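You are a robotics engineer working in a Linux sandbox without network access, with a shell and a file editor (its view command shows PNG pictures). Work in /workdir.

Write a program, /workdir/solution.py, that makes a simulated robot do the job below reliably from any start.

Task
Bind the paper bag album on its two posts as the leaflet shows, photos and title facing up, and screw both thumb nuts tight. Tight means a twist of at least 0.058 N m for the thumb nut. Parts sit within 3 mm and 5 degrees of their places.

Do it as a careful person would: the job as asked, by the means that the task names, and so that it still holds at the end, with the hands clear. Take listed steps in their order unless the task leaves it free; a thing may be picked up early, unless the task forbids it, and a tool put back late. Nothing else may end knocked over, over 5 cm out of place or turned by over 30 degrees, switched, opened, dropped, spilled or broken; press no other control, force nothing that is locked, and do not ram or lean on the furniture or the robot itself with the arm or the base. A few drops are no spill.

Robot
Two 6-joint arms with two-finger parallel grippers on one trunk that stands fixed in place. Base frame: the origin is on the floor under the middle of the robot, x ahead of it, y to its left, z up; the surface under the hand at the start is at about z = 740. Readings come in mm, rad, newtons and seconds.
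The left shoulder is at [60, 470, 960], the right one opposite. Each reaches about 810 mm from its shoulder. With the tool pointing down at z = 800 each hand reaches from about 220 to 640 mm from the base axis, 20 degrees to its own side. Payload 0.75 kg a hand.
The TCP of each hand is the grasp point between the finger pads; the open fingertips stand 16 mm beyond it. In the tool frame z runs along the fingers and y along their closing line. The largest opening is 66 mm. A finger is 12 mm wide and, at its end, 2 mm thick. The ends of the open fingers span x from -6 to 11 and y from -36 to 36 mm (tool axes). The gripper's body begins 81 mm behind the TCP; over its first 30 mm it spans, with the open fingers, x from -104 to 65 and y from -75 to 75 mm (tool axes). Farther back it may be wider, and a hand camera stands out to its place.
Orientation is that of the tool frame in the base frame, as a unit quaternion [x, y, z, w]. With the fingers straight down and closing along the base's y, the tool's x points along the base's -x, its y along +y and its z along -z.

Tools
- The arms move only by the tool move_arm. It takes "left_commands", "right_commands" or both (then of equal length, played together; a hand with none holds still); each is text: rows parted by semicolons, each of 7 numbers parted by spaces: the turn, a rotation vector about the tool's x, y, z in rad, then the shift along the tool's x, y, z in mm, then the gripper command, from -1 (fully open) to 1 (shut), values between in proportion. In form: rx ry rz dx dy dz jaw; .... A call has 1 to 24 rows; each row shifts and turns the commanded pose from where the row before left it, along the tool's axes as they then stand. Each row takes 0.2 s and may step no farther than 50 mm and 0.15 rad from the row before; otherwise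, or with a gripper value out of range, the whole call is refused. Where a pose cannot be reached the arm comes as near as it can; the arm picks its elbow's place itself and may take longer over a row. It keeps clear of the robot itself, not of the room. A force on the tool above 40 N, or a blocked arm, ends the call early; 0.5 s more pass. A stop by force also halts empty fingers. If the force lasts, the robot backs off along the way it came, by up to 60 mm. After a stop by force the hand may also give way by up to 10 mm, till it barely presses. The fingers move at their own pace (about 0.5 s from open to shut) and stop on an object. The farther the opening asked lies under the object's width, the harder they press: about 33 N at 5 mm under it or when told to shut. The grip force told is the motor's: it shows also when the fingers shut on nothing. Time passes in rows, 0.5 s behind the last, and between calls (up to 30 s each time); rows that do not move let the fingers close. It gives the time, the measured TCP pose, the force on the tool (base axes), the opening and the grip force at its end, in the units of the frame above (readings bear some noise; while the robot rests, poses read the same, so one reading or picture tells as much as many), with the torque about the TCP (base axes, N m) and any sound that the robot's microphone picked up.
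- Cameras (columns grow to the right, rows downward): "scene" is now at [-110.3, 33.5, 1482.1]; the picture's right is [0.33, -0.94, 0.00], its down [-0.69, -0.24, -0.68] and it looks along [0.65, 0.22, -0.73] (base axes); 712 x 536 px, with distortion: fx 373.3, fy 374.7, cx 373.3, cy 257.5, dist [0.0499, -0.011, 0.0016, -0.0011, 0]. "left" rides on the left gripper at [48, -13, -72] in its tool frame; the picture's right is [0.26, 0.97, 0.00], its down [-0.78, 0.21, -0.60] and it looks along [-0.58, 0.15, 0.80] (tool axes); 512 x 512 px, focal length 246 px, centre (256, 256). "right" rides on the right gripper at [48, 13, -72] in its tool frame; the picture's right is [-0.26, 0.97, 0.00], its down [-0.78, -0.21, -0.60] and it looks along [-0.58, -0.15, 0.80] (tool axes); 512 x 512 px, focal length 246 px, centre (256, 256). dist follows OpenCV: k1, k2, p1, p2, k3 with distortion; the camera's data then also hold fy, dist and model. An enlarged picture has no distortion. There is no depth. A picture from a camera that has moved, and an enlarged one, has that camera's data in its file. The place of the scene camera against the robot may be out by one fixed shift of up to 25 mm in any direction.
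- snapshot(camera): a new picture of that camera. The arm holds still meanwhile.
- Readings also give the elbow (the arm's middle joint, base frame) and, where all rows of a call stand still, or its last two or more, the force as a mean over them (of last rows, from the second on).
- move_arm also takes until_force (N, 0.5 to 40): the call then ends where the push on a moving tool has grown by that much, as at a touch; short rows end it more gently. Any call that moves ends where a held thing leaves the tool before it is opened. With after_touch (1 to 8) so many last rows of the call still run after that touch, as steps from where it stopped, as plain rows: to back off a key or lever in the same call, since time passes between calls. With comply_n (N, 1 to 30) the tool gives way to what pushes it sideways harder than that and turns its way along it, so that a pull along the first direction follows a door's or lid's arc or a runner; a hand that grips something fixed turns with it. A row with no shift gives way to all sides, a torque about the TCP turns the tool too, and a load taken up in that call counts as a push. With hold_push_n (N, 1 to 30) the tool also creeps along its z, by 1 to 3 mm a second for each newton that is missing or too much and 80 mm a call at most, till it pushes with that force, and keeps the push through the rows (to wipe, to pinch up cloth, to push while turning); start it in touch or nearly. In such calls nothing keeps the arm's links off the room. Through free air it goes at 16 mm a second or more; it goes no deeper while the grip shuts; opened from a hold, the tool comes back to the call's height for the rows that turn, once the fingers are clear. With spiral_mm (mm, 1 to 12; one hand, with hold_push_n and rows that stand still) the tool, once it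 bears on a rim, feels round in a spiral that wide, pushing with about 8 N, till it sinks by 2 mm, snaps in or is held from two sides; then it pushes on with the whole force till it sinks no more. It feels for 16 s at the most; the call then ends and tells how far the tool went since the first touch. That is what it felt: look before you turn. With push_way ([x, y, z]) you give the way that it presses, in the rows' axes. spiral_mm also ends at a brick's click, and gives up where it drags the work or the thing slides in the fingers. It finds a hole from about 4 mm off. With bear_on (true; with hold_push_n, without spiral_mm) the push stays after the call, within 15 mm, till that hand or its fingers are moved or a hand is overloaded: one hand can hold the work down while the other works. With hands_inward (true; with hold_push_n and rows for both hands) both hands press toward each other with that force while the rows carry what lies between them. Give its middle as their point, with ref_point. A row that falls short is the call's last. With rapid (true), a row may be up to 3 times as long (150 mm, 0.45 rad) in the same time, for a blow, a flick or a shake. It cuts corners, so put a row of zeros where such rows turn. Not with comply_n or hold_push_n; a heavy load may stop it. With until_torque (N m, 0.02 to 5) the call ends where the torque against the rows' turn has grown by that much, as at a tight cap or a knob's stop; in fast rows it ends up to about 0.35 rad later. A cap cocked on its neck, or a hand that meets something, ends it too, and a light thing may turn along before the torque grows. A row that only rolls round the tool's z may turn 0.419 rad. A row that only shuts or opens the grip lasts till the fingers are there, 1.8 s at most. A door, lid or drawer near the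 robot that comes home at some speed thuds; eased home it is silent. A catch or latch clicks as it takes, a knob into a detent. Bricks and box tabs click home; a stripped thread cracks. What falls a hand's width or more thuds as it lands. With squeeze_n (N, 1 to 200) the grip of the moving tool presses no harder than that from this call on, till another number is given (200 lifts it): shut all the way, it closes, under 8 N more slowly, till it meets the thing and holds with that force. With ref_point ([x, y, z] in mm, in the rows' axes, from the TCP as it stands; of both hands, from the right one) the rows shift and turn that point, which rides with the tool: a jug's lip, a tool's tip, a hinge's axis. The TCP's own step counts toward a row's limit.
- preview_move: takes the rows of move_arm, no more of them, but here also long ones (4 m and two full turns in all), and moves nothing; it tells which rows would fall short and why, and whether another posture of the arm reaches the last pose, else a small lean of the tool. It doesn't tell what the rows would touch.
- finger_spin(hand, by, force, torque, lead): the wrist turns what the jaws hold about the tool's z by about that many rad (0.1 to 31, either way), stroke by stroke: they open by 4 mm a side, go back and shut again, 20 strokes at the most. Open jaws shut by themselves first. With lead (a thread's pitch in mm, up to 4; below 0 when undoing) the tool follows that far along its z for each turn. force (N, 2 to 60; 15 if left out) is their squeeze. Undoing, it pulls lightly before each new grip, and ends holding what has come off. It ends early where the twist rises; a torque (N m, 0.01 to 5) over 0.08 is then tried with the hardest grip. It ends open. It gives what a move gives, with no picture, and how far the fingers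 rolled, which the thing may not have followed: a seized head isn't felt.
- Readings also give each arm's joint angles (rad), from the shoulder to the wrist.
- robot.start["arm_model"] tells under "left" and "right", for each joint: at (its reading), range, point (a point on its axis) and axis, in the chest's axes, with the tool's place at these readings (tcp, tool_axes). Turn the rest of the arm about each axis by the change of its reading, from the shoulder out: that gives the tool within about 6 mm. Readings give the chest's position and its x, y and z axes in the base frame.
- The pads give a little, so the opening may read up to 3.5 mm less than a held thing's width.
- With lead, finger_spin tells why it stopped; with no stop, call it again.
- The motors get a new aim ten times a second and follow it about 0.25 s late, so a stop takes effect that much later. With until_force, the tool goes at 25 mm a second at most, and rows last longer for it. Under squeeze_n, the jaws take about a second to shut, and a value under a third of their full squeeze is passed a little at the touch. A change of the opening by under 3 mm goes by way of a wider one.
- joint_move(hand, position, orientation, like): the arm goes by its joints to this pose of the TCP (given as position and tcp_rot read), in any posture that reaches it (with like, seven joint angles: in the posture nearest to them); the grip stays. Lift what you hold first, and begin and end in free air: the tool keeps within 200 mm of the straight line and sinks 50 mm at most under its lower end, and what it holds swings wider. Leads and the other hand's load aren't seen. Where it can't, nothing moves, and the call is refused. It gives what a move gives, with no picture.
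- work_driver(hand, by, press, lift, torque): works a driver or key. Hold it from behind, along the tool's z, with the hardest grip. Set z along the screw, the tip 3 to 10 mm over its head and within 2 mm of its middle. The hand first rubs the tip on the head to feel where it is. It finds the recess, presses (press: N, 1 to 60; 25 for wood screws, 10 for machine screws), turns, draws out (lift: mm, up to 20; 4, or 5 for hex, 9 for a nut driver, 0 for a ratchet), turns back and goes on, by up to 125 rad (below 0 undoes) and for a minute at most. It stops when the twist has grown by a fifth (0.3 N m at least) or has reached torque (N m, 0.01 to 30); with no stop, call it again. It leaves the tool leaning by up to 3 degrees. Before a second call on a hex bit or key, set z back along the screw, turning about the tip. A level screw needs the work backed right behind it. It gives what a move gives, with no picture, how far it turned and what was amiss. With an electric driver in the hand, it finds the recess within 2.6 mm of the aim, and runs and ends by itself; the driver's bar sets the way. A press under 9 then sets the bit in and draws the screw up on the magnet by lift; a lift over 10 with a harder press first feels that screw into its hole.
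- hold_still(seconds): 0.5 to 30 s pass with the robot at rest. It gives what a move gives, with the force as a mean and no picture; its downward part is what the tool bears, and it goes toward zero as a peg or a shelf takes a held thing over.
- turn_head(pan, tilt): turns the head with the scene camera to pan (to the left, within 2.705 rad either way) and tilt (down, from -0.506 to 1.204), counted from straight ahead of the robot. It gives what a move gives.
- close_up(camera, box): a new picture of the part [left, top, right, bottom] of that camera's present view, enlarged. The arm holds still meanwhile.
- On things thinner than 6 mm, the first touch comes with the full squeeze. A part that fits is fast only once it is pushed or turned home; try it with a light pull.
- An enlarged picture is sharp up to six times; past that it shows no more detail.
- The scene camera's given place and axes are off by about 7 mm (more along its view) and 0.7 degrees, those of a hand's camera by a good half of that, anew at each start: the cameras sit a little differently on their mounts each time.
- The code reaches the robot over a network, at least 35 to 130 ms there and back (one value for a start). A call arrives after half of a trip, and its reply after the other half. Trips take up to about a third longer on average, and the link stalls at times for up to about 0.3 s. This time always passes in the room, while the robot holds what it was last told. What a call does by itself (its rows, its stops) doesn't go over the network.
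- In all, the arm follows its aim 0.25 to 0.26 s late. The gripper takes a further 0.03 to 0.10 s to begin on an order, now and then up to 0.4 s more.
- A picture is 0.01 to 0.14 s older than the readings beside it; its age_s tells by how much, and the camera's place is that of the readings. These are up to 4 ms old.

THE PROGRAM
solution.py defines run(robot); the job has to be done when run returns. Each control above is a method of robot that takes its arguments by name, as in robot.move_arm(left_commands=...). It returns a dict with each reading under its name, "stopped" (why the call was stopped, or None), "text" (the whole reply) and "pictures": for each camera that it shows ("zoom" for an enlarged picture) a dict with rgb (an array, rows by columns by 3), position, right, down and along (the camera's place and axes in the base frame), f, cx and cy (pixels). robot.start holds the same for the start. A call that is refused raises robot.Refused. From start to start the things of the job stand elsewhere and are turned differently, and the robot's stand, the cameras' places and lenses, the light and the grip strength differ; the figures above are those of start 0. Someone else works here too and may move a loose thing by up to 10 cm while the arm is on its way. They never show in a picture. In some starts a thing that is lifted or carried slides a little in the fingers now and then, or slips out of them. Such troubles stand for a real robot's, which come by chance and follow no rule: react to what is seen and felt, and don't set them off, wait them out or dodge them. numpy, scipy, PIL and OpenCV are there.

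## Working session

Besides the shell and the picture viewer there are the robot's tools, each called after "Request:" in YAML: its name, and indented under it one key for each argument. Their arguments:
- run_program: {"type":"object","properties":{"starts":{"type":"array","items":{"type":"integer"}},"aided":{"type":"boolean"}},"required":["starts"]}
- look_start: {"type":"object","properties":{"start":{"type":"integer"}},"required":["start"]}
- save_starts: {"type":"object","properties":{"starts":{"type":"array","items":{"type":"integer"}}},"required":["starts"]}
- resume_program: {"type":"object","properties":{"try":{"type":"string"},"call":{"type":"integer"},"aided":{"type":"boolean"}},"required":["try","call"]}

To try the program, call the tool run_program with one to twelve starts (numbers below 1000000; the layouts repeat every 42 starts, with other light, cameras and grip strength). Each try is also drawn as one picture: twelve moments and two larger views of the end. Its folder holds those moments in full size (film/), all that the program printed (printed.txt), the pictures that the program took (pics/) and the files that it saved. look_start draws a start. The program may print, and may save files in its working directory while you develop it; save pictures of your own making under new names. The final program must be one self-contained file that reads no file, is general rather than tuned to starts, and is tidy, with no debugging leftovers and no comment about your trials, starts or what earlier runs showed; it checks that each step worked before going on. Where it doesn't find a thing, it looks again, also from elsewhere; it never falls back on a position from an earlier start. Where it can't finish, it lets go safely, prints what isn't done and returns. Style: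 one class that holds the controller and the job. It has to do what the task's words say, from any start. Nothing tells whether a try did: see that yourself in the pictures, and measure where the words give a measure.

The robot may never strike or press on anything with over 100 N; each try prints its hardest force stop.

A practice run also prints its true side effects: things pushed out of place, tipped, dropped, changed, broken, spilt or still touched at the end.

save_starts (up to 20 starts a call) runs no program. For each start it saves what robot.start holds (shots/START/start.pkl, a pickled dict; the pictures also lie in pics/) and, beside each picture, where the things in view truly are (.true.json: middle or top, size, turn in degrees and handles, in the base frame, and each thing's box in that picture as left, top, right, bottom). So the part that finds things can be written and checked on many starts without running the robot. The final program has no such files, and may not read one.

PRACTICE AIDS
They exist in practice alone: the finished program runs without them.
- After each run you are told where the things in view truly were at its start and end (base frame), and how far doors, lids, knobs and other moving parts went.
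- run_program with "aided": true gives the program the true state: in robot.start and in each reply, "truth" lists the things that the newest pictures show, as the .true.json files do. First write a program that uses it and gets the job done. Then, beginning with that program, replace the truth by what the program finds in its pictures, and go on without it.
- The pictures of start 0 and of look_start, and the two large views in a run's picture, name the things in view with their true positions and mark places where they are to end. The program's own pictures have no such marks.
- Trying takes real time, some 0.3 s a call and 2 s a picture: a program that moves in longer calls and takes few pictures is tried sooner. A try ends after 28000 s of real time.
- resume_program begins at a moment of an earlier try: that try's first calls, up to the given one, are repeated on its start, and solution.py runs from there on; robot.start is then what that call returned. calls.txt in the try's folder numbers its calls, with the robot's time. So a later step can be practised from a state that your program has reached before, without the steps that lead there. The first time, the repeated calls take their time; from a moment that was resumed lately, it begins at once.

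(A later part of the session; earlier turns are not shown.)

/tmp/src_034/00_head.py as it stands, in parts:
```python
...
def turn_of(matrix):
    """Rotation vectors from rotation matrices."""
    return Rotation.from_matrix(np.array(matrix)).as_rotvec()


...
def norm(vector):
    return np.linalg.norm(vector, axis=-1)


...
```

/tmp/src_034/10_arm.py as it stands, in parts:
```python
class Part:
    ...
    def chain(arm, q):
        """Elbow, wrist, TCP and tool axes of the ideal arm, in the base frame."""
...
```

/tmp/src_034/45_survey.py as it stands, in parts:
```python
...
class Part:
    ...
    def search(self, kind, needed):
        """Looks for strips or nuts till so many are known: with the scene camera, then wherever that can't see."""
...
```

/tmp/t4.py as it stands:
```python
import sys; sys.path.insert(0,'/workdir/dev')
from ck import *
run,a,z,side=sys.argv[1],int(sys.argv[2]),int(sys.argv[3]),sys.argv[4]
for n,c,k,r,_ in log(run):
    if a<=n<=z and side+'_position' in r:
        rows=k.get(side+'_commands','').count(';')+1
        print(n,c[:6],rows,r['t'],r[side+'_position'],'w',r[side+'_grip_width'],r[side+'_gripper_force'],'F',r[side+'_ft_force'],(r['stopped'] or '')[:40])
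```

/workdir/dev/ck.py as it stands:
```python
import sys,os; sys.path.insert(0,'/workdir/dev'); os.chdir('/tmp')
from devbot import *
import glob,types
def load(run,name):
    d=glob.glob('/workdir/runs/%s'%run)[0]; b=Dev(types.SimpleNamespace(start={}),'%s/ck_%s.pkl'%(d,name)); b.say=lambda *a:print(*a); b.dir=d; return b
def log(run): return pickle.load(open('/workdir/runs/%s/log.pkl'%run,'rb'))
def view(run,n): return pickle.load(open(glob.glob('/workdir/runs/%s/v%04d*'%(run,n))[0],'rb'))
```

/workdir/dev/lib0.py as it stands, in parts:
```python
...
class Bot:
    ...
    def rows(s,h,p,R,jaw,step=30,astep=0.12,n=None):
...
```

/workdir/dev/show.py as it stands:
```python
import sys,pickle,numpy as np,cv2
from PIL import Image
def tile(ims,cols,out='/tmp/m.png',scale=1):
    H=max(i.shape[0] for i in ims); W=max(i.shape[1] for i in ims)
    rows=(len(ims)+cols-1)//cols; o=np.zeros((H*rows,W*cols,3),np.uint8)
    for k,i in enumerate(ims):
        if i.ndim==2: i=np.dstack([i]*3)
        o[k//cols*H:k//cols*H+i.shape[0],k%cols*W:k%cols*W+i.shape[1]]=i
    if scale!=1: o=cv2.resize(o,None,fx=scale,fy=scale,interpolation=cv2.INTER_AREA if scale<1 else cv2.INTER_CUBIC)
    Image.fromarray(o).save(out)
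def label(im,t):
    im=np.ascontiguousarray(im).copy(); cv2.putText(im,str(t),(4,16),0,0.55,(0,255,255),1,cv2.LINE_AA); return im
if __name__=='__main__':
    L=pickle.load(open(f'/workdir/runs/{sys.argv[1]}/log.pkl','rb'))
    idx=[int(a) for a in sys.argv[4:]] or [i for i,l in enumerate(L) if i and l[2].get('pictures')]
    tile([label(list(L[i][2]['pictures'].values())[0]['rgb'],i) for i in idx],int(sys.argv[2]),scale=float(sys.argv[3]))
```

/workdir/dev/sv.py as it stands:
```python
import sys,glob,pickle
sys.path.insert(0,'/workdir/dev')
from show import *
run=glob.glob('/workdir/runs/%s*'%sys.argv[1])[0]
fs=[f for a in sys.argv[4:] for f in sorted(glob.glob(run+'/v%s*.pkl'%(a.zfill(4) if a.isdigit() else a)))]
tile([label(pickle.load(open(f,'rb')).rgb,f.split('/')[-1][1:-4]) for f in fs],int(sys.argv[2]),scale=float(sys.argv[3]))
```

```bash
cd /workdir; cat > /tmp/t5.py <<'E'
import sys; sys.path.insert(0,'/workdir/dev')
from ck import *
run,a,z,what=sys.argv[1],int(sys.argv[2]),int(sys.argv[3]),sys.argv[4]
for n,c,k,r,_ in log(run):
    if a<=n<=z and r.get('truth'):
        print(n,c[:6],r.get('t'),[(t['centre'],t.get('yaw'),t.get('tilt'),t.get('foot_top_z')) for t in r['truth'] if what in t['name'] and eval(sys.argv[5],dict(zip('xyz',t['centre'])))])
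E
python3 /tmp/t5.py 034_start53 144 150 page "abs(x-463)<20 and y<0"; python3 /tmp/t5.py 034_start61 146 158 page "abs(x-463)<20 and y<-150"; python3 /tmp/t5.py 034_start61 47 56 page "x>490 or z>900"; python3 - <<'E'
import sys; sys.path.insert(0,'/workdir/dev')
from ck import *
L=log('034_start61'); print([t for t in L[148][3]['truth'] if 'page' in t['name']][2]); print(L[148][3]['text'][-600:])
E
```

```text
144 move_a 220.9 [([462.0, -55.0, 819.0], -180.0, 92, [758.0, 880.0])]
145 move_a 221.9 [([463.0, -55.0, 819.0], -172.0, 91, [758.0, 880.0])]
146 move_a 223.4 [([463.0, -53.0, 851.0], 173.0, 90, [790.0, 912.0])]
147 move_a 225.5 [([461.0, -98.0, 838.0], 94.0, 92, [758.0, 918.0])]
148 joint_ 226.4 [([461.0, -98.0, 838.0], 94.0, 92, [758.0, 918.0])]
149 close_ None [([461.0, -98.0, 838.0], 94.0, 92, [758.0, 918.0])]
150 move_a 227.6 [([461.0, -98.0, 838.0], 94.0, 92, [758.0, 918.0])]
146 move_a 208.9 [([462.0, -255.0, 819.0], -180.0, 92, [758.0, 880.0])]
147 move_a 209.9 [([464.0, -255.0, 819.0], 180.0, 91, [758.0, 880.0])]
148 move_a 211.2 [([463.0, -255.0, 849.0], 162.0, 90, [788.0, 910.0])]
149 move_a 213.0 [([466.0, -312.0, 920.0], 95.0, 94, [839.0, 1001.0])]
150 close_ None [([466.0, -312.0, 920.0], 95.0, 94, [839.0, 1001.0])]
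151 move_a 214.5 [([461.0, -292.0, 785.0], 90.0, 162, [764.0, 806.0])]
152 move_a 218.9 [([461.0, -292.0, 785.0], 90.0, 162, [764.0, 806.0])]
153 move_a 223.3 [([461.0, -292.0, 785.0], 90.0, 162, [764.0, 806.0])]
154 move_a 226.9 [([461.0, -292.0, 785.0], 90.0, 162, [764.0, 806.0])]
155 snapsh None [([461.0, -292.0, 785.0], 90.0, 162, [764.0, 806.0])]
156 close_ None [([461.0, -292.0, 785.0], 90.0, 162, [764.0, 806.0])]
157 close_ None [([461.0, -292.0, 785.0], 90.0, 162, [764.0, 806.0])]
158 move_a 230.9 [([461.0, -292.0, 785.0], 90.0, 162, [764.0, 806.0])]
47 move_a 62.3 [([522.0, -254.0, 958.0], 135.0, 90, [897.0, 1019.0])]
48 move_a 68.7 [([389.0, -576.0, 943.0], 137.0, 42, [900.0, 985.0])]
49 move_a 74.1 [([506.0, -30.0, 895.0], -89.0, 6, [885.0, 906.0])]
50 move_a 74.8 [([507.0, -29.0, 881.0], -89.0, 6, [871.0, 892.0])]
51 snapsh None [([507.0, -29.0, 881.0], -89.0, 6, [871.0, 892.0])]
52 close_ None [([507.0, -29.0, 881.0], -89.0, 6, [871.0, 892.0])]
53 move_a 75.8 [([505.0, -19.0, 868.0], -90.0, 5, [859.0, 878.0])]
54 close_ None [([505.0, -19.0, 868.0], -90.0, 5, [858.0, 878.0])]
55 move_a 76.7 [([506.0, -18.0, 866.0], -90.0, 5, [857.0, 876.0])]
56 move_a 77.8 [([506.0, -20.0, 857.0], -90.0, 6, [846.0, 868.0])]
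{'name': 'paper bag page', 'centre': [466.0, -312.0, 920.0], 'size': [122.0, 110.0, 8.0], 'yaw': 95.0, 'tilt': 94, 'foot_top_z': [839.0, 1001.0]}
t angles: [0.789, 0.883, 0.0, 0.522, -0.007, 1.34, -1.068]
left_elbow: [250.0, 278.9, 1104.1]
right_position: [459.5, -296.9, 1002.6]
right_tcp_rot: [0.618, 0.602, 0.353, -0.363]
right_ft_force: [1.3, -0.4, -4.9]
right_ft_torque: [0.02, -0.11, -0.14]
right_grip_width: 0.6
right_gripper_force: 26.3
right_joint angles: [-0.003, 0.251, 0.0, 1.789, 1.108, 1.353, 1.178]
right_elbow: [192.0, -470.0, 1235.9]
right joints allow a turn about the tool's z of: [1.745, -4.189]
chest position: [0.0, -0.1, 960.0]
chest axes: [[1.0, 0.0, 0.0], [0.0, 1.0, 0.0], [0.0, 0.0, 1.0]]
head pan, tilt: [-0.122, 0.721]
```

```bash
cd /workdir; awk '$1>=296 && $1<=520' runs/034_start52/out.txt | grep -v TRUTH | cut -c1-150 | sed 's/  */ /g' | awk '/light/{c++; if(c%4!=1) next} {print}' | head -70
```

```text
296 settle 1.00 in 2
297 holes fit 0.48 moved [ 0.22 -0.24 0.58 0.22 -0.4 0.72] rel [ 1.44 0.74 11.23 1.79 0.98 11.2 ]
303 settle 2.54 in 6
306 holes fit 0.52 moved [ 0.22 -0.19 -0.31 0.22 -0.19 -0.38] rel [-0.81 0.25 -3.02 -0.45 0.29 -3.15]
307 jaws 14 -> 14.5 0.5 dt 1.0
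309 posts fit 0.49 [ 4.83 52.03 74.71 52.04]
309 uppermost cover
309 CHECK bind_sheet4
309 STEP fasten (1, 0) t 451.7 real 558
309 plan nut15 left 0.8 final [-125.82 195.93 764.5 ] tool [ 0.17 0.47 -0.87] skew 0.00
312 jaws 25.0 -> 24.3 0.1 dt 0.7
314 look left True 19.3 [-0.42 2.15 -0.33]
315 loose fit 0.45 share 0.98 [-126.16 195.68 764.5 ] moved [-0.33 -0.25 0. ] 0.0
316 settle 0.91 in 0
318 settle 1.26 in 1
320 jaws 0 -> 17.2 11.3 dt 1.2
323 look left True 7.0 [-0.03 -0.91 0.39]
324 settle 1.44 in 1
325 post moved [-0.11 -0.07 0. ]
325 held nut [-0.97 0.12 1.72] rel [ 55.2 -1.24 10.88 -14.56 -1.18 10.88]
329 settle 0.36 in 4
332 held nut [-0.85 0.74 1.78] rel [69.35 -0.24 0.65 -0.42 -0.18 0.65]
333 jaws 28 -> 28.2 0.2 dt 1.1
334 stroke left 90 [ 0.12 0.32 -0.94]
335 jaws 27 -> 26.5 0.0 dt 1.5
338 look left True 5.0 [-0.38 -1.17 0.44]
339 settle 1.13 in 0
344 light True [-0.44 -0.33 -2.53]
360 light False [ 0.09 0.83 -2.38]
376 light False [ 1.32 1.6 -2.34]
392 light False [ 1.78 2.14 -1.93]
408 light False [ 2.69 2.77 -1.88]
424 light False [ 3.92 2.35 -1.9 ]
440 light False [ 3.74 1.71 -2.15]
460 hard True [ 4.89 2.12 -1.84]
468 hard True [ 3.67 1.88 -1.55]
476 hard True [ 4.53 2.42 -0.67]
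477 jaws 27 -> 26.9 0.1 dt 0.7
480 look left True 23.6 [1.1 0.83 1.86]
481 nut height 846.3405428790859 [0.48]
481 TRUE [([76.0, 52.0, 848.0], [841.0, 855.0], 0), ([41.0, 0.0, 826.0], [803.0, 850.0], 0)]
481 CHECK fasten1
481 STEP fasten (0, 0) t 843.3 real 1891
481 plan nut11 left 1.5 final [ -91.27 -108.68 764.5 ] tool [ 0.32 0.27 -0.91] skew 0.00
482 jaws 25.0 -> 24.8 0.0 dt 11.3
485 look left True 29.2 [-1.44 1.82 -4.02]
486 loose fit 0.48 share 1.00 [ -91.1 -108.91 764.5 ] moved [ 0.17 -0.23 0. ] 0.0
489 settle 1.89 in 2
492 settle 1.88 in 2
494 jaws 0 -> 17.7 12.0 dt 1.1
497 look left True 9.3 [ 0.38 -0.03 1.38]
499 settle 1.31 in 2
500 post moved [0.89 0.34 0. ]
500 held nut [-0.86 0.31 1.77] rel [-16.36 0.01 10.34 -85.24 0.41 10.34]
508 settle 0.79 in 8
511 held nut [-1.86 0.71 1.32] rel [ -1.44 -0.69 -0.79 -70.32 -0.29 -0.79]
513 look left True 5.4 [ 0.07 -0.01 0.06]
515 settle 1.47 in 2
516 TROUBLE RuntimeError('a post was not seen') fix_post:1723 < set_nut:1751 < fasten:1846
520 look left True 7.7 [ 0.53 -0.19 0.25]
```

```bash
cd /workdir; python3 /tmp/t5.py 034_start52 507 524 "" "abs(x-445)<70 and abs(y-160)<50 and z>824" | sed 's/, \[[0-9., ]*\])/)/g; s/\.0//g' | cut -c1-260; python3 /tmp/t4.py 034_start52 507 520 left; python3 dev/sv.py 034_start52 4 0.75 500 511 516 517
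```

```text
507 move_a 883 [([455, 130, 826], -90, 0), ([457, 182, 836], -91, 0), ([456, 131, 834], -90, 0), ([456, 183, 828], -90, 0), ([457, 131, 840], -90, 0), ([491, 182, 848], 16, 0), ([422, 181, 863], -180, 1), ([456, 130, 826], -90, 0)]
508 move_a 883.8 [([455, 130, 826], -90, 0), ([457, 182, 836], -91, 0), ([456, 131, 834], -90, 0), ([456, 183, 828], -90, 0), ([457, 131, 840], -90, 0), ([491, 182, 848], 16, 0), ([423, 181, 866], -180, 0), ([456, 130, 826], -90, 0)]
509 move_a 884.9 [([455, 130, 826], -91, 0), ([457, 182, 836], -91, 0), ([456, 131, 834], -90, 0), ([456, 183, 828], -90, 0), ([457, 131, 840], -90, 0), ([491, 182, 848], 16, 0), ([421, 183, 854], -179, 2), ([456, 130, 826], -90, 0)]
510 move_a 886.1 [([455, 130, 826], -90, 0), ([457, 183, 836], -91, 0), ([455, 131, 834], -90, 0), ([456, 183, 828], -90, 0), ([457, 131, 840], -90, 0), ([491, 182, 848], 16, 0), ([421, 182, 853], 180, 0), ([456, 130, 826], -90, 0)]
511 close_ None [([455, 130, 826], -90, 0), ([457, 183, 836], -91, 0), ([455, 131, 834], -90, 0), ([456, 183, 828], -90, 0), ([457, 131, 840], -90, 0), ([491, 182, 848], 16, 0), ([421, 182, 853], 180, 0), ([456, 130, 826], -90, 0)]
512 move_a 887.4 [([453, 183, 828], 89, 5), ([453, 130, 832], -91, 5), ([456, 182, 843], -92, 5), ([454, 131, 840], -91, 5), ([454, 183, 836], -91, 5), ([455, 131, 846], -91, 5), ([491, 181, 853], 15, 5), ([421, 182, 863], 179, 4), ([454, 130, 832], -91, 5)]
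513 snapsh None [([453, 183, 828], 89, 5), ([453, 130, 832], -91, 5), ([456, 182, 843], -92, 5), ([454, 131, 840], -91, 5), ([454, 183, 836], -91, 5), ([455, 131, 846], -91, 5), ([491, 181, 853], 15, 5), ([421, 182, 863], 179, 4), ([454, 130, 832], -91, 5)]
514 move_a 888.3 [([435, 131, 825], -91, 6), ([436, 183, 827], 90, 6), ([436, 131, 833], -91, 6), ([439, 183, 843], -91, 6), ([437, 131, 841], -91, 6), ([438, 183, 835], -91, 6), ([439, 131, 846], -91, 6), ([475, 182, 852], 15, 6), ([405, 183, 864], 180, 6), (
515 move_a 889.2 [([434, 131, 825], -92, 6), ([435, 184, 828], 89, 6), ([435, 131, 833], -92, 6), ([438, 183, 844], -92, 6), ([436, 132, 841], -91, 6), ([437, 184, 836], -91, 6), ([438, 132, 847], -91, 6), ([474, 182, 852], 15, 6), ([405, 183, 864], 179, 6), (
516 close_ None [([434, 132, 825], -92, 6), ([435, 184, 828], 89, 6), ([435, 131, 833], -92, 6), ([438, 183, 844], -92, 6), ([436, 132, 841], -91, 6), ([437, 184, 836], -91, 6), ([438, 132, 847], -91, 6), ([474, 182, 852], 15, 6), ([405, 183, 864], 180, 6), ([
517 close_ None [([434, 132, 825], -92, 6), ([435, 184, 828], 89, 6), ([435, 131, 833], -92, 6), ([438, 183, 844], -92, 6), ([436, 132, 841], -91, 6), ([437, 184, 836], -91, 6), ([438, 132, 847], -91, 6), ([474, 182, 852], 15, 6), ([405, 183, 864], 180, 6), ([
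518 move_a 891.1 [([419, 140, 848], -82, 32), ([413, 192, 857], 99, 32), ([424, 140, 855], -82, 32), ([417, 191, 864], 99, 32), ([428, 139, 861], -82, 32), ([426, 190, 876], -82, 32), ([432, 140, 868], -82, 32), ([422, 191, 870], -82, 32), ([436, 140, 872], -8
519 move_a 896.7 []
520 snapsh None []
521 move_a 898.4 []
522 move_a 899.6 []
523 move_a 900.5 []
524 move_a 901.7 []
507 move_a 1 883.0 [418.3, 190.8, 870.2] w 17.7 12.2 F [1.8, -2.6, 0.1] 
508 move_a 1 883.8 [419.1, 190.7, 873.1] w 17.7 11.5 F [5.3, -5.8, -1.8] 
509 move_a 3 884.9 [417.5, 192.2, 862.1] w 17.7 11.6 F [-4.5, 2.6, 0.4] 
510 move_a 3 886.1 [417.2, 191.7, 861.1] w 17.7 11.7 F [-5.1, 3.1, 1.9] 
512 move_a 3 887.4 [417.7, 190.8, 871.2] w 17.7 12.0 F [0.4, -0.9, -7.7] 
514 move_a 1 888.3 [401.8, 192.8, 871.5] w 17.7 12.2 F [6.6, -5.7, -4.7] 
515 move_a 1 889.2 [400.6, 193.1, 872.2] w 17.7 12.1 F [0.0, 1.3, -3.1] 
518 move_a 6 891.1 [400.7, 191.3, 917.0] w 17.7 11.2 F [1.3, -1.1, -7.3] 
519 move_a 23 896.7 [285.1, 437.6, 815.0] w 16.5 12.2 F [-0.6, -1.2, 1.6] 
```

View /tmp/m.png

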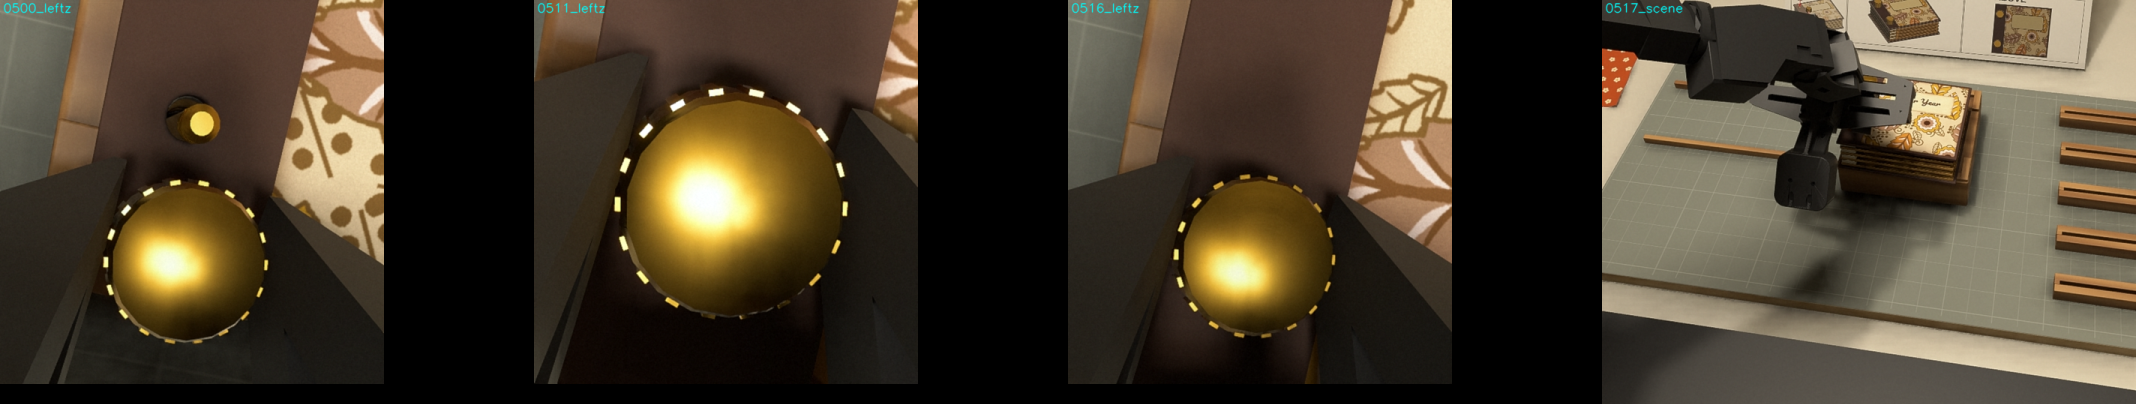

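```bash
cd /workdir; cat > /tmp/t6.py <<'E'
import sys,re; sys.path.insert(0,'/workdir/dev')
from ck import *
for f in sorted(glob.glob('/workdir/runs/03[4-9]*/out.txt')):
    run=f.split('/')[-2]; lines=open(f).read().split('\n')
    if not any('held nut' in l for l in lines) or (sys.argv[1:] and not run.startswith(sys.argv[1])): continue
    L=log(run); B=np.array([t for t in L[0][3]['truth'] if 'board' in t['name']][0]['centre'])*[1,1,0] if any('board' in t['name'] for t in L[0][3].get('truth',[])) else load(run,'prepare').B
    row=''
    for i,l in enumerate(lines):
        m=re.search(r'(\d+)\s+held nut \[(.*?)\] rel \[(.*?)\]',l)
        if m:
            n=int(m[1]); rel=np.array(m[3].split(),float).reshape(2,3); d=np.array(m[2].split(),float)
            hover='post moved' in lines[i-1]
            if hover: row='%s %d hover z%.1f d%.1f'%(run[9:],n,rel[0,2],d[2]); continue
            k=abs(rel[:,0]).argmin(); T=L[n-1][3]['truth']
            nut=min([t for t in T if 'nut' in t['name']],key=lambda t:norm(np.array(t['centre'])-B-[5+70*k,52,852]))
            bc=[t['centre'] for t in T if 'back' in t['name']]
            print(row,'| set',rel[k],'d%.1f'%d[2],'true',(np.array(nut['centre'])-(np.array(bc[0])-[40,0,826] if bc else B)-[5+70*k,52,850]).astype(int),'t',nut['tilt'],'F',L[n-2][3]['left_ft_force'][2],'->',lines[i+1].split()[1],[x.split('Error')[1][2:22] for x in lines[i+1:i+9] if 'TROUBLE' in x])
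E
python3 /tmp/t6.py
```

```text
106 444 hover z12.6 d1.6 | set [-0.38 -1.01 -0.13] d1.9 true [0 0 4] t 1 F 1.8 -> jaws []
106 793 hover z9.5 d2.9 | set [-3.65  4.95  1.82] d0.8 true [-4  5  6] t 1 F 8.2 -> look []
106 809 hover z16.5 d0.9 | set [-2.29  5.64  0.67] d0.0 true [-3  6  6] t 2 F 7.5 -> look []
106 825 hover z13.4 d-0.0 | set [-2.61  4.29  2.03] d-0.9 true [-3  5  6] t 2 F 6.1 -> look []
106 841 hover z12.4 d0.9 | set [-4.72  6.43  1.8 ] d-0.9 true [-5  7  6] t 2 F 7.8 -> look ['a nut did not go ont']
106 857 hover z10.0 d0.9 | set [-3.69  6.48  1.85] d-0.9 true [-4  7  6] t 1 F 6.1 -> TROUBLE ['a nut did not go ont']
106 905 hover z10.7 d1.8 | set [-4.26  4.4   0.63] d0.7 true [-4  5  6] t 6 F 6.2 -> look []
106 921 hover z20.0 d0.0 | set [-7.    9.06 -1.76] d-0.0 true [-7 10  3] t 5 F 2.5 -> look []
106 937 hover z9.9 d0.0 | set [-4.81  7.67  1.3 ] d-0.0 true [-5  8  6] t 6 F 7.1 -> look []
106 953 hover z11.7 d0.0 | set [-7.04 10.15 -0.91] d-0.1 true [-7 11  4] t 5 F 0.8 -> look ['a nut did not go ont']
106 969 hover z14.3 d0.0 | set [-8.09 10.97 -3.67] d0.0 true [-8 12  1] t 4 F 1.0 -> TROUBLE ['a nut did not go ont']
106 1017 hover z11.3 d1.8 | set [-4.81  4.11  0.48] d1.8 true [-5  5  6] t 8 F 8.4 -> look []
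106 1033 hover z15.6 d0.1 | set [-4.06  6.39  1.19] d-0.1 true [-4  7  6] t 7 F 7.7 -> look []
106 1049 hover z8.7 d0.1 | set [-3.88  5.55  1.25] d-0.1 true [-4  6  6] t 8 F 7.7 -> look []
106 1065 hover z5.2 d0.0 | set [-5.94  5.59  0.97] d-0.0 true [-5  7  5] t 7 F 8.5 -> look ['a nut did not go ont']
106 1081 hover z10.5 d0.1 | set [-6.9   9.63  0.02] d-0.1 true [-7 10  4] t 7 F 0.3 -> TROUBLE ['a nut did not go ont']
106 1131 hover z8.8 d2.4 | set [-4.4   7.42  2.5 ] d0.1 true [-4  8  6] t 4 F 6.9 -> look []
106 1147 hover z12.0 d0.9 | set [-8.17  9.1  -1.88] d-0.1 true [-8 10  2] t 7 F 0.6 -> look []
106 1163 hover z11.6 d0.1 | set [-7.89 10.2  -1.28] d-0.1 true [-7 11  3] t 7 F 0.6 -> look []
106 1179 hover z11.6 d0.1 | set [-10.27  12.04  -5.3 ] d-0.0 true [-10  12  -1] t 6 F 1.9 -> look ['a nut did not go ont']
106 1195 hover z13.3 d0.0 | set [-9.   10.47 -2.5 ] d-0.0 true [-9 12  2] t 5 F 0.1 -> TROUBLE ['a nut did not go ont']
106 1245 hover z9.8 d2.4 | set [-10.43  11.21  -5.52] d0.9 true [-10  12  -1] t 2 F -0.2 -> look []
106 1261 hover z8.6 d-0.0 | set [-8.03 11.87 -4.21] d0.0 true [-8 13  0] t 1 F 2.8 -> look []
106 1277 hover z11.8 d0.9 | set [-10.69  13.27  -2.82] d-0.8 true [-11  14   1] t 2 F 0.8 -> look []
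106 1292 hover z13.3 d-0.0 | set [-11.29  14.37  -5.75] d0.0 true [-11  15  -2] t 2 F 2.9 -> look ['a nut did not go ont']
106 1308 hover z11.5 d0.9 | set [-10.84  13.25  -3.27] d-0.9 true [-11  14   1] t 2 F 0.3 -> TROUBLE ['a nut did not go ont']
124 286 hover z13.2 d1.1 | set [0.   0.11 3.13] d-0.3 true [0 0 3] t 0 F 4.3 -> jaws []
124 761 hover z12.9 d2.0 | set [0.7  0.77 1.95] d0.1 true [1 0 3] t 0 F -0.1 -> jaws []
48 322 hover z8.5 d3.0 | set [1.43 0.79 2.33] d0.8 true [1 1 6] t 1 F 1.1 -> look []
48 334 hover z14.6 d0.9 | set [-1.03  0.58  2.53] d-0.0 true [0 1 7] t 1 F 1.2 -> jaws []
48 507 hover z12.5 d0.1 | set [-0.33 -0.84 -0.23] d2.9 true [0 0 3] t 0 F 6.3 -> jaws ['a nut is not on its ']
52 325 hover z10.9 d1.7 | set [-0.42 -0.18  0.65] d1.8 true [-1  1  5] t 1 F 3.3 -> jaws []
52 500 hover z10.3 d1.8 | set [-1.44 -0.69 -0.79] d1.3 true [0 0 3] t 0 F 1.9 -> look ["a post was not seen'"]
56 288 hover z11.4 d1.8 | set [-0.17  0.93 -1.3 ] d1.9 true [0 0 3] t 0 F 0.3 -> jaws []
56 460 hover z7.6 d2.9 | set [-0.02 -0.75  3.34] d-0.1 true [ 0 -1  6] t 1 F -2.4 -> jaws []
67 283 hover z9.8 d1.7 | set [-0.26 -0.    1.08] d0.9 true [-1  1  6] t 1 F 3.1 -> jaws []
67 452 hover z11.0 d2.0 | set [ 0.1  -0.31  1.27] d-0.0 true [0 0 3] t 0 F 0.3 -> jaws []
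84 281 hover z9.7 d3.4 | set [-0.02 -0.55 -0.94] d1.9 true [0 0 4] t 1 F 3.4 -> jaws []
84 453 hover z12.6 d1.3 | set [-0.15 -0.35  0.85] d1.0 true [1 0 3] t 0 F 4.6 -> jaws []
87 308 hover z16.0 d-1.6 | set [2.26 0.09 9.43] d-0.9 true [2 0 6] t 180 F 6.2 -> look []
87 316 hover z13.8 d-0.9 | set [ 3.73 -1.62 10.52] d0.0 true [ 4 -3  6] t 179 F 7.1 -> look []
87 327 hover z15.6 d-0.0 | set [ 2.57 -0.62 10.52] d0.0 true [ 3 -2  6] t 178 F 9.7 -> look []
87 339 hover z16.1 d-0.0 | set [ 3.33 -1.58  9.32] d0.9 true [ 3 -2  6] t 177 F 10.1 -> look ['a nut did not go ont']
87 351 hover z11.2 d0.0 | set [ 2.64 -1.29  9.26] d0.0 true [ 3 -2  6] t 177 F 9.0 -> TROUBLE ['a nut did not go ont']
87 393 hover z12.3 d0.2 | set [-0.3  -0.03  1.88] d0.7 true [0 0 3] t 0 F 4.1 -> jaws []
87 619 hover z13.3 d1.0 | set [0.55 0.04 1.23] d1.9 true [0 0 3] t 0 F 8.4 -> jaws []
89 331 hover z14.5 d0.3 | set [ 0.21 -0.08  1.89] d1.4 true [0 0 3] t 0 F 2.3 -> jaws ['a nut is not on its ']
89 598 hover z5.7 d0.0 | set [ 2.03 -1.91  2.93] d2.8 true [ 3 -2  7] t 3 F 7.0 -> look []
89 614 hover z12.9 d-0.9 | set [1.17 0.92 2.76] d0.9 true [2 1 6] t 2 F 4.6 -> look []
89 629 hover z12.5 d-0.9 | set [-0.3   0.98 -0.44] d1.0 true [0 0 3] t 0 F 3.8 -> jaws ['a nut is not on its ']
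```

```bash
cd /workdir; awk '$1>=765 && $1<=800' runs/034_start106/out.txt | grep -v TRUTH | cut -c1-150 | sed 's/  */ /g'; cat > /tmp/t7.py <<'E'
import sys; sys.path.insert(0,'/workdir/dev')
from ck import *
run,a,z,side=sys.argv[1],int(sys.argv[2]),int(sys.argv[3]),sys.argv[4]
np.set_printoptions(precision=3)
for n,c,k,r,st in log(run):
    if a<=n<=z and side+'_position' in r:
        q=np.array(r[side+'_joint angles'])[[0,1,3,4,5,6]]; aim=st[side=='right'][0]
        print(n,c[:6],r[side+'_position'],q,'prev aim',aim,'w',r[side+'_grip_width'],'F',r[side+'_ft_force'])
E
python3 /tmp/t7.py 034_start106 780 794 left
```

```text
766 jaws 26 -> 25.5 0.0 dt 1.0
772 survey n[-142, 230, 764]
774 look left True 16.7 [-0.43 0.41 -0.3 ]
775 see_nut (array([-141.95, 231.28, 764.5 ]), array([0., 0., 1.]), np.float32(1.45))
775 plan nut42 left 0.8 final [-141.95 231.28 764.5 ] tool [ 0.43 0.25 -0.87] skew 0.00
776 jaws 25.0 -> 25.5 0.1 dt 5.0
778 look left True 13.1 [0.17 0.04 0.49]
779 loose fit 0.50 share 1.00 [-142.55 231.59 764.5 ] moved [-0.6 0.32 0. ] 0.0
782 settle 3.19 in 2
785 settle 1.73 in 2
787 jaws 0 -> 16.5 12.8 dt 1.3
790 look left True 11.0 [ 0. -0.19 0.39]
792 settle 2.79 in 2
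793 post moved [ 1.03 -1.14 0. ]
793 held nut [-0.87 0.58 2.91] rel [-18.04 1.75 9.5 -87.05 0.85 9.5 ]
780 move_a [369.6, 254.9, 794.1] [ 0.89   0.419  2.117 -0.901  0.74  -1.016] prev aim [ 0.876  0.352  2.097 -0.857  0.775 -1.105] w 25.5 F [-4.3, 4.4, 3.1]
781 move_a [371.0, 254.8, 794.5] [ 0.89   0.421  2.114 -0.902  0.745 -1.009] prev aim [ 0.874  0.437  2.082 -0.904  0.736 -1.031] w 25.5 F [-2.4, 1.6, -2.2]
782 move_a [371.7, 254.7, 794.9] [ 0.89   0.421  2.114 -0.904  0.745 -1.   ] prev aim [ 0.874  0.418  2.08  -0.904  0.747 -1.018] w 25.5 F [-1.8, 1.0, -2.5]
783 move_a [371.2, 255.8, 779.9] [ 0.885  0.461  2.114 -0.934  0.716 -0.974] prev aim [ 0.873  0.42   2.078 -0.905  0.751 -1.011] w 25.5 F [-2.1, 3.7, 2.8]
784 move_a [372.0, 255.8, 779.9] [ 0.883  0.463  2.114 -0.935  0.714 -0.969] prev aim [ 0.867  0.478  2.081 -0.941  0.711 -0.984] w 25.5 F [-2.4, 2.4, -2.6]
785 move_a [372.8, 255.6, 780.5] [ 0.883  0.463  2.112 -0.939  0.716 -0.958] prev aim [ 0.867  0.46   2.075 -0.937  0.722 -0.976] w 25.5 F [-1.1, 1.9, -1.5]
786 move_a [371.7, 255.9, 778.7] [ 0.887  0.468  2.114 -0.946  0.717 -0.941] prev aim [ 0.866  0.461  2.076 -0.938  0.72  -0.971] w 25.5 F [1.0, 0.0, 1.9]
787 move_a [371.4, 256.0, 778.5] [ 0.887  0.468  2.114 -0.944  0.717 -0.942] prev aim [ 0.876  0.486  2.09  -0.942  0.722 -0.96 ] w 16.5 F [0.2, -0.5, 5.7]
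788 move_a [372.2, 258.6, 813.7] [ 0.878  0.365  2.114 -0.846  0.778 -1.091] prev aim [ 0.876  0.486  2.09  -0.942  0.722 -0.96 ] w 16.5 F [-1.2, 1.5, -4.6]
789 move_a [494.8, 87.3, 881.4] [ 0.867  0.67   1.262 -0.548  0.949 -1.974] prev aim [ 0.863  0.352  2.078 -0.849  0.785 -1.105] w 16.5 F [-6.8, 7.2, 0.8]
791 move_a [494.8, 86.2, 873.7] [ 0.867  0.689  1.251 -0.541  0.953 -1.988] prev aim [ 0.855  0.692  1.207 -0.547  0.95  -1.99 ] w 16.5 F [-7.0, 7.7, -0.8]
792 move_a [495.5, 85.3, 873.7] [ 0.867  0.693  1.244 -0.539  0.953 -1.986] prev aim [ 0.861  0.712  1.194 -0.538  0.968 -2.004] w 16.5 F [-6.2, 8.9, -0.4]
794 move_a [511.0, 88.7, 874.2] [ 0.845  0.714  1.208 -0.55   0.949 -1.97 ] prev aim [ 0.861  0.71   1.198 -0.544  0.957 -1.992] w 16.5 F [-7.0, 6.6, 0.7]
```

```bash
cd /workdir; for x in "48 515 528" "89 338 351" "89 636 651"; do set -- $x; echo == $1; python3 /tmp/t4.py 034_start$1 $2 $3 left | tail -7;  python3 /tmp/t5.py 034_start$1 $(($3-4)) $3 nut "z>840" | tail -2; done
```

```text
== 48
520 move_a 3 920.9 [510.7, 76.7, 891.4] w 27.7 0.0 F [0.9, -0.1, -3.9] 
521 move_a 1 922.0 [511.0, 76.4, 892.0] w 27.7 0.1 F [1.2, 0.4, -3.5] 
522 move_a 24 927.4 [518.8, 78.7, 890.8] w 27.7 0.1 F [-3.0, 2.6, 0.1] 
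523 move_a 7 929.4 [519.8, 78.0, 892.0] w 27.7 0.0 F [-8.8, 8.4, -1.8] 
525 move_a 1 930.5 [520.5, 80.4, 878.9] w 27.7 0.0 F [-2.5, 2.8, 1.1] 
526 move_a 4 931.9 [518.3, 74.9, 861.3] w 27.7 0.0 F [1.4, -0.2, 6.1] 
527 move_a 1 937.5 [519.3, 75.4, 861.0] w 21.4 4.1 F [0.1, 1.5, 9.5] 
527 move_a 937.5 [([591.0, 81.0, 848.0], -38.0, 0, [841.0, 854.0]), ([521.0, 81.0, 853.0], 71.0, 0, [846.0, 860.0])]
528 close_ None [([591.0, 81.0, 848.0], -38.0, 0, [841.0, 854.0]), ([521.0, 81.0, 853.0], 71.0, 0, [846.0, 860.0])]
== 89
344 move_a 3 530.1 [587.5, 38.1, 876.7] w 27.4 0.0 F [0.5, -1.7, 1.5] 
345 move_a 5 531.7 [588.3, 38.4, 855.9] w 27.4 0.0 F [0.6, -1.5, 3.7] 
346 move_a 1 537.2 [589.4, 39.4, 855.7] w 19.7 6.7 F [0.8, -0.3, 6.1] 
347 move_a 19 541.6 [590.5, 37.5, 858.9] w 16.8 4.5 F [-11.2, 6.7, 5.9] 
348 move_a 1 543.4 [590.3, 37.1, 859.2] w 26.7 0.3 F [-4.6, 2.0, 0.7] 
349 move_a 15 547.0 [586.9, 37.8, 855.8] w 26.7 0.1 F [-9.1, 10.4, 1.9] 
350 move_a 1 552.5 [589.0, 39.4, 855.3] w 20.0 4.7 F [-1.0, 1.0, 4.8] 
350 move_a 552.5 [([591.0, 32.0, 853.0], 90.0, 0, [846.0, 860.0])]
351 close_ None [([591.0, 32.0, 853.0], 90.0, 0, [846.0, 860.0])]
== 89
643 move_a 1 1180.4 [517.4, 47.2, 891.7] w 27.4 0.0 F [1.6, -0.9, -4.5] 
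644 move_a 21 1185.2 [517.7, 36.1, 886.8] w 27.4 0.1 F [0.0, -1.5, 2.9] 
646 move_a 1 1186.0 [519.2, 37.2, 879.6] w 27.4 0.0 F [8.1, -9.8, -1.3] 
647 move_a 1 1186.8 [519.2, 37.6, 878.7] w 27.4 0.0 F [-4.9, 6.5, -2.0] 
648 move_a 1 1187.6 [520.3, 35.5, 877.2] w 27.4 0.0 F [-8.1, 10.8, -0.4] 
649 move_a 5 1189.1 [520.7, 36.1, 856.1] w 27.0 0.0 F [2.5, -4.0, 11.3] 
650 move_a 1 1194.7 [521.2, 36.5, 856.5] w 25.1 3.8 F [-1.0, 0.4, 7.7] 
650 move_a 1194.7 [([521.0, 31.0, 853.0], 2.0, 0, [846.0, 860.0]), ([591.0, 31.0, 848.0], -109.0, 0, [841.0, 854.0])]
651 close_ None [([521.0, 31.0, 853.0], 2.0, 0, [846.0, 860.0]), ([591.0, 31.0, 848.0], -109.0, 0, [841.0, 854.0])]
```

```bash
cd /workdir; sed -i 's/^for n,c,k,r,st in log(run):/L=log(run)\nfor (n,c,k,r,_),(*_,st) in zip(L,L[1:]):/; s/q,.prev aim.,aim,/q,"lag",np.round((q-aim)*1000).astype(int),/' /tmp/t7.py; python3 /tmp/t7.py 034_start106 794 808 left; echo; python3 /tmp/t7.py 034_start106 445 455 left; python3 - <<'E'
import sys; sys.path.insert(0,'/workdir/dev')
from ck import *
for r in sorted(glob.glob('/workdir/runs/034*')):
    r=r.split('/')[-1]
    for ck in ('bind_sheet4','end'):
        try: b=load(r,ck); print(r[9:],ck[:4],(b.left.trim*1000).round().astype(int).tolist(),(b.right.trim*1000).round().astype(int).tolist())
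        except Exception as e: pass
E
```

```text
794 move_a [511.0, 88.7, 874.2] [ 0.845  0.714  1.208 -0.55   0.949 -1.97 ] lag [ 12 -26  66  -8  -9  20] w 16.5 F [-7.0, 6.6, 0.7]
795 move_a [512.2, 87.5, 874.5] [ 0.843  0.721  1.192 -0.532  0.956 -2.018] lag [ 12 -21  57  -6 -13  20] w 16.5 F [-8.1, 8.1, -0.6]
796 move_a [510.4, 83.9, 875.3] [ 0.85   0.721  1.192 -0.541  0.955 -2.007] lag [  6 -21  54  -6  -5  15] w 16.5 F [-3.5, 3.8, 1.7]
797 move_a [512.7, 85.7, 875.3] [ 0.846  0.721  1.19  -0.541  0.955 -2.005] lag [ 11 -21  50   3  -4   6] w 16.5 F [-5.9, 6.6, 1.0]
798 move_a [512.3, 86.7, 874.3] [ 0.843  0.723  1.189 -0.534  0.958 -2.016] lag [ 12 -21  57 -10 -15  26] w 16.5 F [-7.4, 6.6, -1.0]
799 move_a [511.5, 83.9, 875.5] [ 0.85   0.723  1.187 -0.539  0.958 -2.012] lag [  6 -20  51  -3  -4   9] w 16.5 F [-4.3, 4.5, 0.8]
800 move_a [512.8, 85.2, 875.5] [ 0.846  0.724  1.185 -0.539  0.958 -2.011] lag [ 11 -19  47   3  -4   6] w 16.5 F [-4.5, 4.8, -0.1]
801 move_a [511.7, 84.0, 875.0] [ 0.848  0.724  1.185 -0.541  0.956 -2.004] lag [  4 -19  48   1  -6  12] w 16.5 F [-5.1, 6.3, 1.2]
802 move_a [509.9, 87.7, 867.2] [ 0.848  0.728  1.208 -0.553  0.946 -1.99 ] lag [  7 -24  48 -10 -15  19] w 16.5 F [-0.9, -0.2, 3.2]
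803 move_a [509.8, 88.2, 866.7] [ 0.85   0.723  1.222 -0.567  0.932 -1.981] lag [  9 -21  39 -12 -18  14] w 16.5 F [6.3, -10.3, 8.2]
805 move_a [508.6, 89.5, 881.3] [ 0.85   0.693  1.223 -0.557  0.951 -1.997] lag [  8  16  50  -3 -17  13] w 16.5 F [2.4, -1.9, -3.6]
807 move_a [493.1, 87.0, 869.1] [ 0.874  0.691  1.265 -0.562  0.946 -1.988] lag [  5   5  41  -3 -10  14] w 16.5 F [6.4, -7.4, -0.6]
808 move_a [497.2, 83.1, 881.8] [ 0.869  0.668  1.267 -0.557  0.918 -1.963] lag [13 16 48 -7 -7 10] w 16.5 F [2.9, -3.2, -1.9]

445 move_a [583.1, 89.8, 866.8] [0.538 0.82  1.056 0.436 0.775 2.361] lag [-4  8 16  1  5 -7] w 16.5 F [-9.7, 6.8, 1.6]
446 move_a [585.5, 89.1, 867.8] [0.541 0.838 1.011 0.393 0.812 2.423] lag [-5 14  6  3  2 -4] w 16.5 F [-11.7, 6.7, 0.1]
447 move_a [585.1, 89.2, 867.4] [0.541 0.838 1.011 0.391 0.815 2.423] lag [-2 31 -6 -5  5 -1] w 16.5 F [1.4, -1.4, 0.2]
448 move_a [583.9, 89.9, 858.4] [0.541 0.852 1.011 0.393 0.813 2.423] lag [-2 10  6 -1  0 -1] w 16.5 F [-4.1, 2.3, 2.0]
449 move_a [583.9, 89.8, 857.6] [0.541 0.853 1.011 0.393 0.813 2.423] lag [-2  9  6 -3  1 -1] w 16.5 F [-2.6, 1.7, 1.8]
451 move_a [583.3, 89.2, 855.5] [0.541 0.857 1.009 0.4   0.815 2.419] lag [-2 13  4  4  3 -5] w 27.5 F [-5.7, 2.1, 0.9]
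452 move_a [583.2, 88.4, 883.7] [0.541 0.829 0.963 0.377 0.89  2.457] lag [-2 57  4  5  7 -7] w 27.5 F [-0.3, 0.8, -4.8]
453 move_a [583.5, 89.0, 885.4] [0.541 0.827 0.963 0.372 0.89  2.464] lag [-2 55  4  0  7  0] w 27.5 F [2.2, -1.2, -3.0]
454 move_a [584.6, 85.3, 906.9] [ 0.752  0.838  0.892 -0.489  0.979  0.871] lag [ 2  5 20  4  5  6] w 27.5 F [-10.1, 8.9, -0.9]
455 move_a [589.2, 84.0, 895.3] [ 0.749  0.862  0.885 -0.496  0.953  0.862] lag [ 2  2 20  7 -1  6] w 27.5 F [-7.2, 5.4, 0.1]
104 end [[1, 3, 0, -3, -1, 1], [2, -3, -5, -1, -2, 3]] [[1, 3, -5, 0, 4, -3], [1, 7, -13, 2, 6, 0]]
106 bind [[-1, 3, 0, 0, -1, -4], [-1, -3, -2, 0, 0, 0]] [[0, 18, -1, -2, -2, 0], [-1, 20, 0, 3, 1, 4]]
106 end [[7, -20, 20, -3, -13, 17], [8, -20, 20, -4, -7, 18]] [[0, 18, -1, -2, -2, 0], [-1, 20, 1, 3, 1, 3]]
124 bind [[1, -4, 1, 0, 1, 0], [1, -5, -1, -1, -2, 0]] [[-1, -8, 5, -1, 0, -3], [0, -6, 9, 2, 2, -3]]
124 end [[1, -4, 4, 0, -1, -2], [1, -6, 7, 1, -3, -1]] [[-5, 12, 1, -3, -13, -1], [-7, 12, 4, -5, -9, 0]]
48 bind [[-1, 5, -5, -2, 4, 0], [-1, 7, -11, -3, 1, -1]] [[1, -5, 3, 1, 0, -3], [1, 0, 5, 0, 0, -2]]
48 end [[4, 11, -4, -4, 3, 5], [13, 12, -8, -3, 1, 5]] [[1, -5, 3, 0, 0, -3], [1, 1, 4, 0, 0, -2]]
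52 bind [[1, -12, 7, 0, 1, -1], [1, -2, 3, 1, 0, 3]] [[0, 1, -2, -2, -1, 1], [2, 3, -7, 2, 2, 1]]
52 end [[-4, 0, -1, 1, 4, -4], [1, 4, -6, 0, 2, -4]] [[0, 1, -2, -3, 0, 1], [3, 3, -7, 2, 2, 2]]
53 end [[4, 11, -2, -5, 1, 1], [11, 11, -4, -8, 0, 5]] [[0, 1, -2, 1, 1, -1], [2, 2, -1, 1, 1, -1]]
56 bind [[0, -2, 3, 0, 0, -3], [-1, -2, 0, 1, 1, -1]] [[1, 1, 1, 1, 3, -1], [-1, 2, -2, 1, 0, -2]]
56 end [[1, -6, 2, 0, 0, -3], [-2, 0, 0, 0, 0, 0]] [[2, -11, 3, 2, 3, 0], [-1, -5, 8, 3, -4, -4]]
61 end [[2, 2, -1, 0, 1, 0], [1, -2, -4, 0, 2, 2]] [[1, -6, 3, -1, 2, -1], [-1, 1, -2, 1, 1, 0]]
67 bind [[-1, 3, -6, 0, 3, 0], [0, 1, -9, -1, 2, -1]] [[0, 0, -4, 1, 0, -2], [0, -2, -3, 1, 0, -1]]
67 end [[-4, 1, -2, 2, 3, -1], [-1, 0, -6, 1, 3, -1]] [[0, 5, -6, 0, 2, 0], [2, 2, -8, 0, 0, 1]]
84 bind [[0, -1, 1, 1, 0, -3], [1, 1, -2, 0, -1, -1]] [[-1, -4, 1, -3, 2, -4], [-1, 3, 3, 0, 3, -1]]
84 end [[-1, 0, -1, 6, -5, -3], [3, -6, -2, 2, -2, 0]] [[-1, -4, 0, -3, 2, -4], [-1, 4, 3, 0, 3, -1]]
87 bind [[0, -5, 8, -1, -2, -3], [-1, -2, 5, 0, -3, 0]] [[-1, -5, 0, -2, 3, -1], [0, 0, 3, 1, 2, -2]]
87 end [[-11, 7, -17, 5, -1, -13], [-12, 14, -7, 8, 3, -5]] [[-1, -5, 1, -2, 2, -1], [0, -2, 3, 1, 2, -2]]
89 bind [[0, 3, 0, 1, 4, -2], [-1, 3, -9, 1, 0, -2]] [[-1, -1, -1, 0, 1, -1], [0, 3, 0, 0, 2, -2]]
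89 end [[18, -6, 4, -2, 2, 7], [20, -11, 9, 3, 5, 20]] [[-1, -1, -1, -1, 1, -1], [0, 3, -1, 0, 2, -2]]
```

```bash
cd /workdir; cat > /tmp/t8.py <<'E'
import sys; sys.path.insert(0,'/workdir/dev')
from ck import *
run,side,w=sys.argv[1],sys.argv[2],int(sys.argv[3])
b=load(run,'prepare'); arm=getattr(b,side); arm.trim*=0
L=log(run); rows=[]
for (n,c,k,r,_),(*_,st) in zip(L,L[1:]):
    if c=='joint_move' and k['hand']==side: rows.append((n,None))
    if side+'_commands' in k:
        q=np.array(r[side+'_joint angles'])[[0,1,3,4,5,6]]; aim=st[side=='right'][0]
        a=b.chain(arm,q-b.lag(arm,q,0)); z=b.chain(arm,aim)
        rows.append((n,np.r_[a[2]-z[2],1000*turn_of(a[3]@z[3].T)]))
acc=[]
for n,d in rows:
    if d is None: print(n,'take_up'); acc=[]; continue
    acc.append(d)
    if len(acc)==w: print(n,np.mean(acc,0).round(1)); acc=[]
E
python3 /tmp/t8.py 034_start106 left 40 | tail -18 | head -14; echo;  python3 /tmp/t8.py 034_start52 left 40 | head -9; python3 - <<'E'
import sys; sys.path.insert(0,'/workdir/dev')
from ck import *
import collections,re
L=log('034_start106'); c=collections.Counter()
for n,_,k,r,_ in L:
    for l in r['text'].split('\n'):
        c[re.sub(r'[-\d.]+','#',l)[:110]]+=1
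for l,k in c.items():
    if k<900: print(k,l)
E
```

```text
474 [  1.8  -0.8  10.9 -11.1 -13.8  -0.5]
514 [  0.8  -0.6  17.4 -18.  -21.1   0.2]
554 [ -1.7   1.   17.6 -19.2 -22.1   1.1]
594 [ -3.5   2.2  17.7 -17.1 -22.    2.2]
634 [ -4.5   2.9  16.6 -18.8 -21.    2.4]
674 [ -5.5   1.9  15.9 -16.6 -16.7   2.5]
714 [ -5.3   1.7  16.  -16.4 -13.1   5.1]
768 [-5.5  0.4  6.9 -8.3 -6.7 -1.2]
821 [-7.1  0.6  7.7 -8.5 -6.3 -4.4]
871 [-6.7  1.   8.8 -8.8 -7.9 -4.2]
926 [-6.5  0.7  8.1 -9.6 -8.6 -2.5]
975 [ -7.2   1.1  12.8 -13.3 -11.5  -2.8]
1031 [ -6.1   1.1   8.6 -11.1 -10.3  -1.3]
1080 [ -6.7   1.7   8.3 -10.   -7.8  -0.2]

1 take_up
109 [ 1.5 -1.4  6.1 -8.5 -7.4  0.6]
215 [-0.2 -1.   2.8 -3.2 -3.4 -0.8]
320 [-0.2 -0.6  3.6 -2.6 -5.9 -0.1]
364 [-0.3 -0.6  6.8 -5.5 -6.4 -3.9]
404 [ 0.9  0.4  7.1 -5.5 -4.6 -5.4]
444 [ 2.6  0.8  7.4 -4.1 -3.1 -6.2]
488 [ 3.6  0.9  9.1 -5.4 -1.6 -1.3]
550 [ 4.5  2.6  5.1 -2.8 -2.1 -2.1]
118 right joints allow a turn about the tool's z of: [#, #]
101 taken
187 # times; it has an f, cx and cy of its own
206 left_mean force: [#, #, #]
206 right_mean force: [#, #, #]
6 stopped in row # (left hand): the held thing left the tool; the commanded pose is now the measured one
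```

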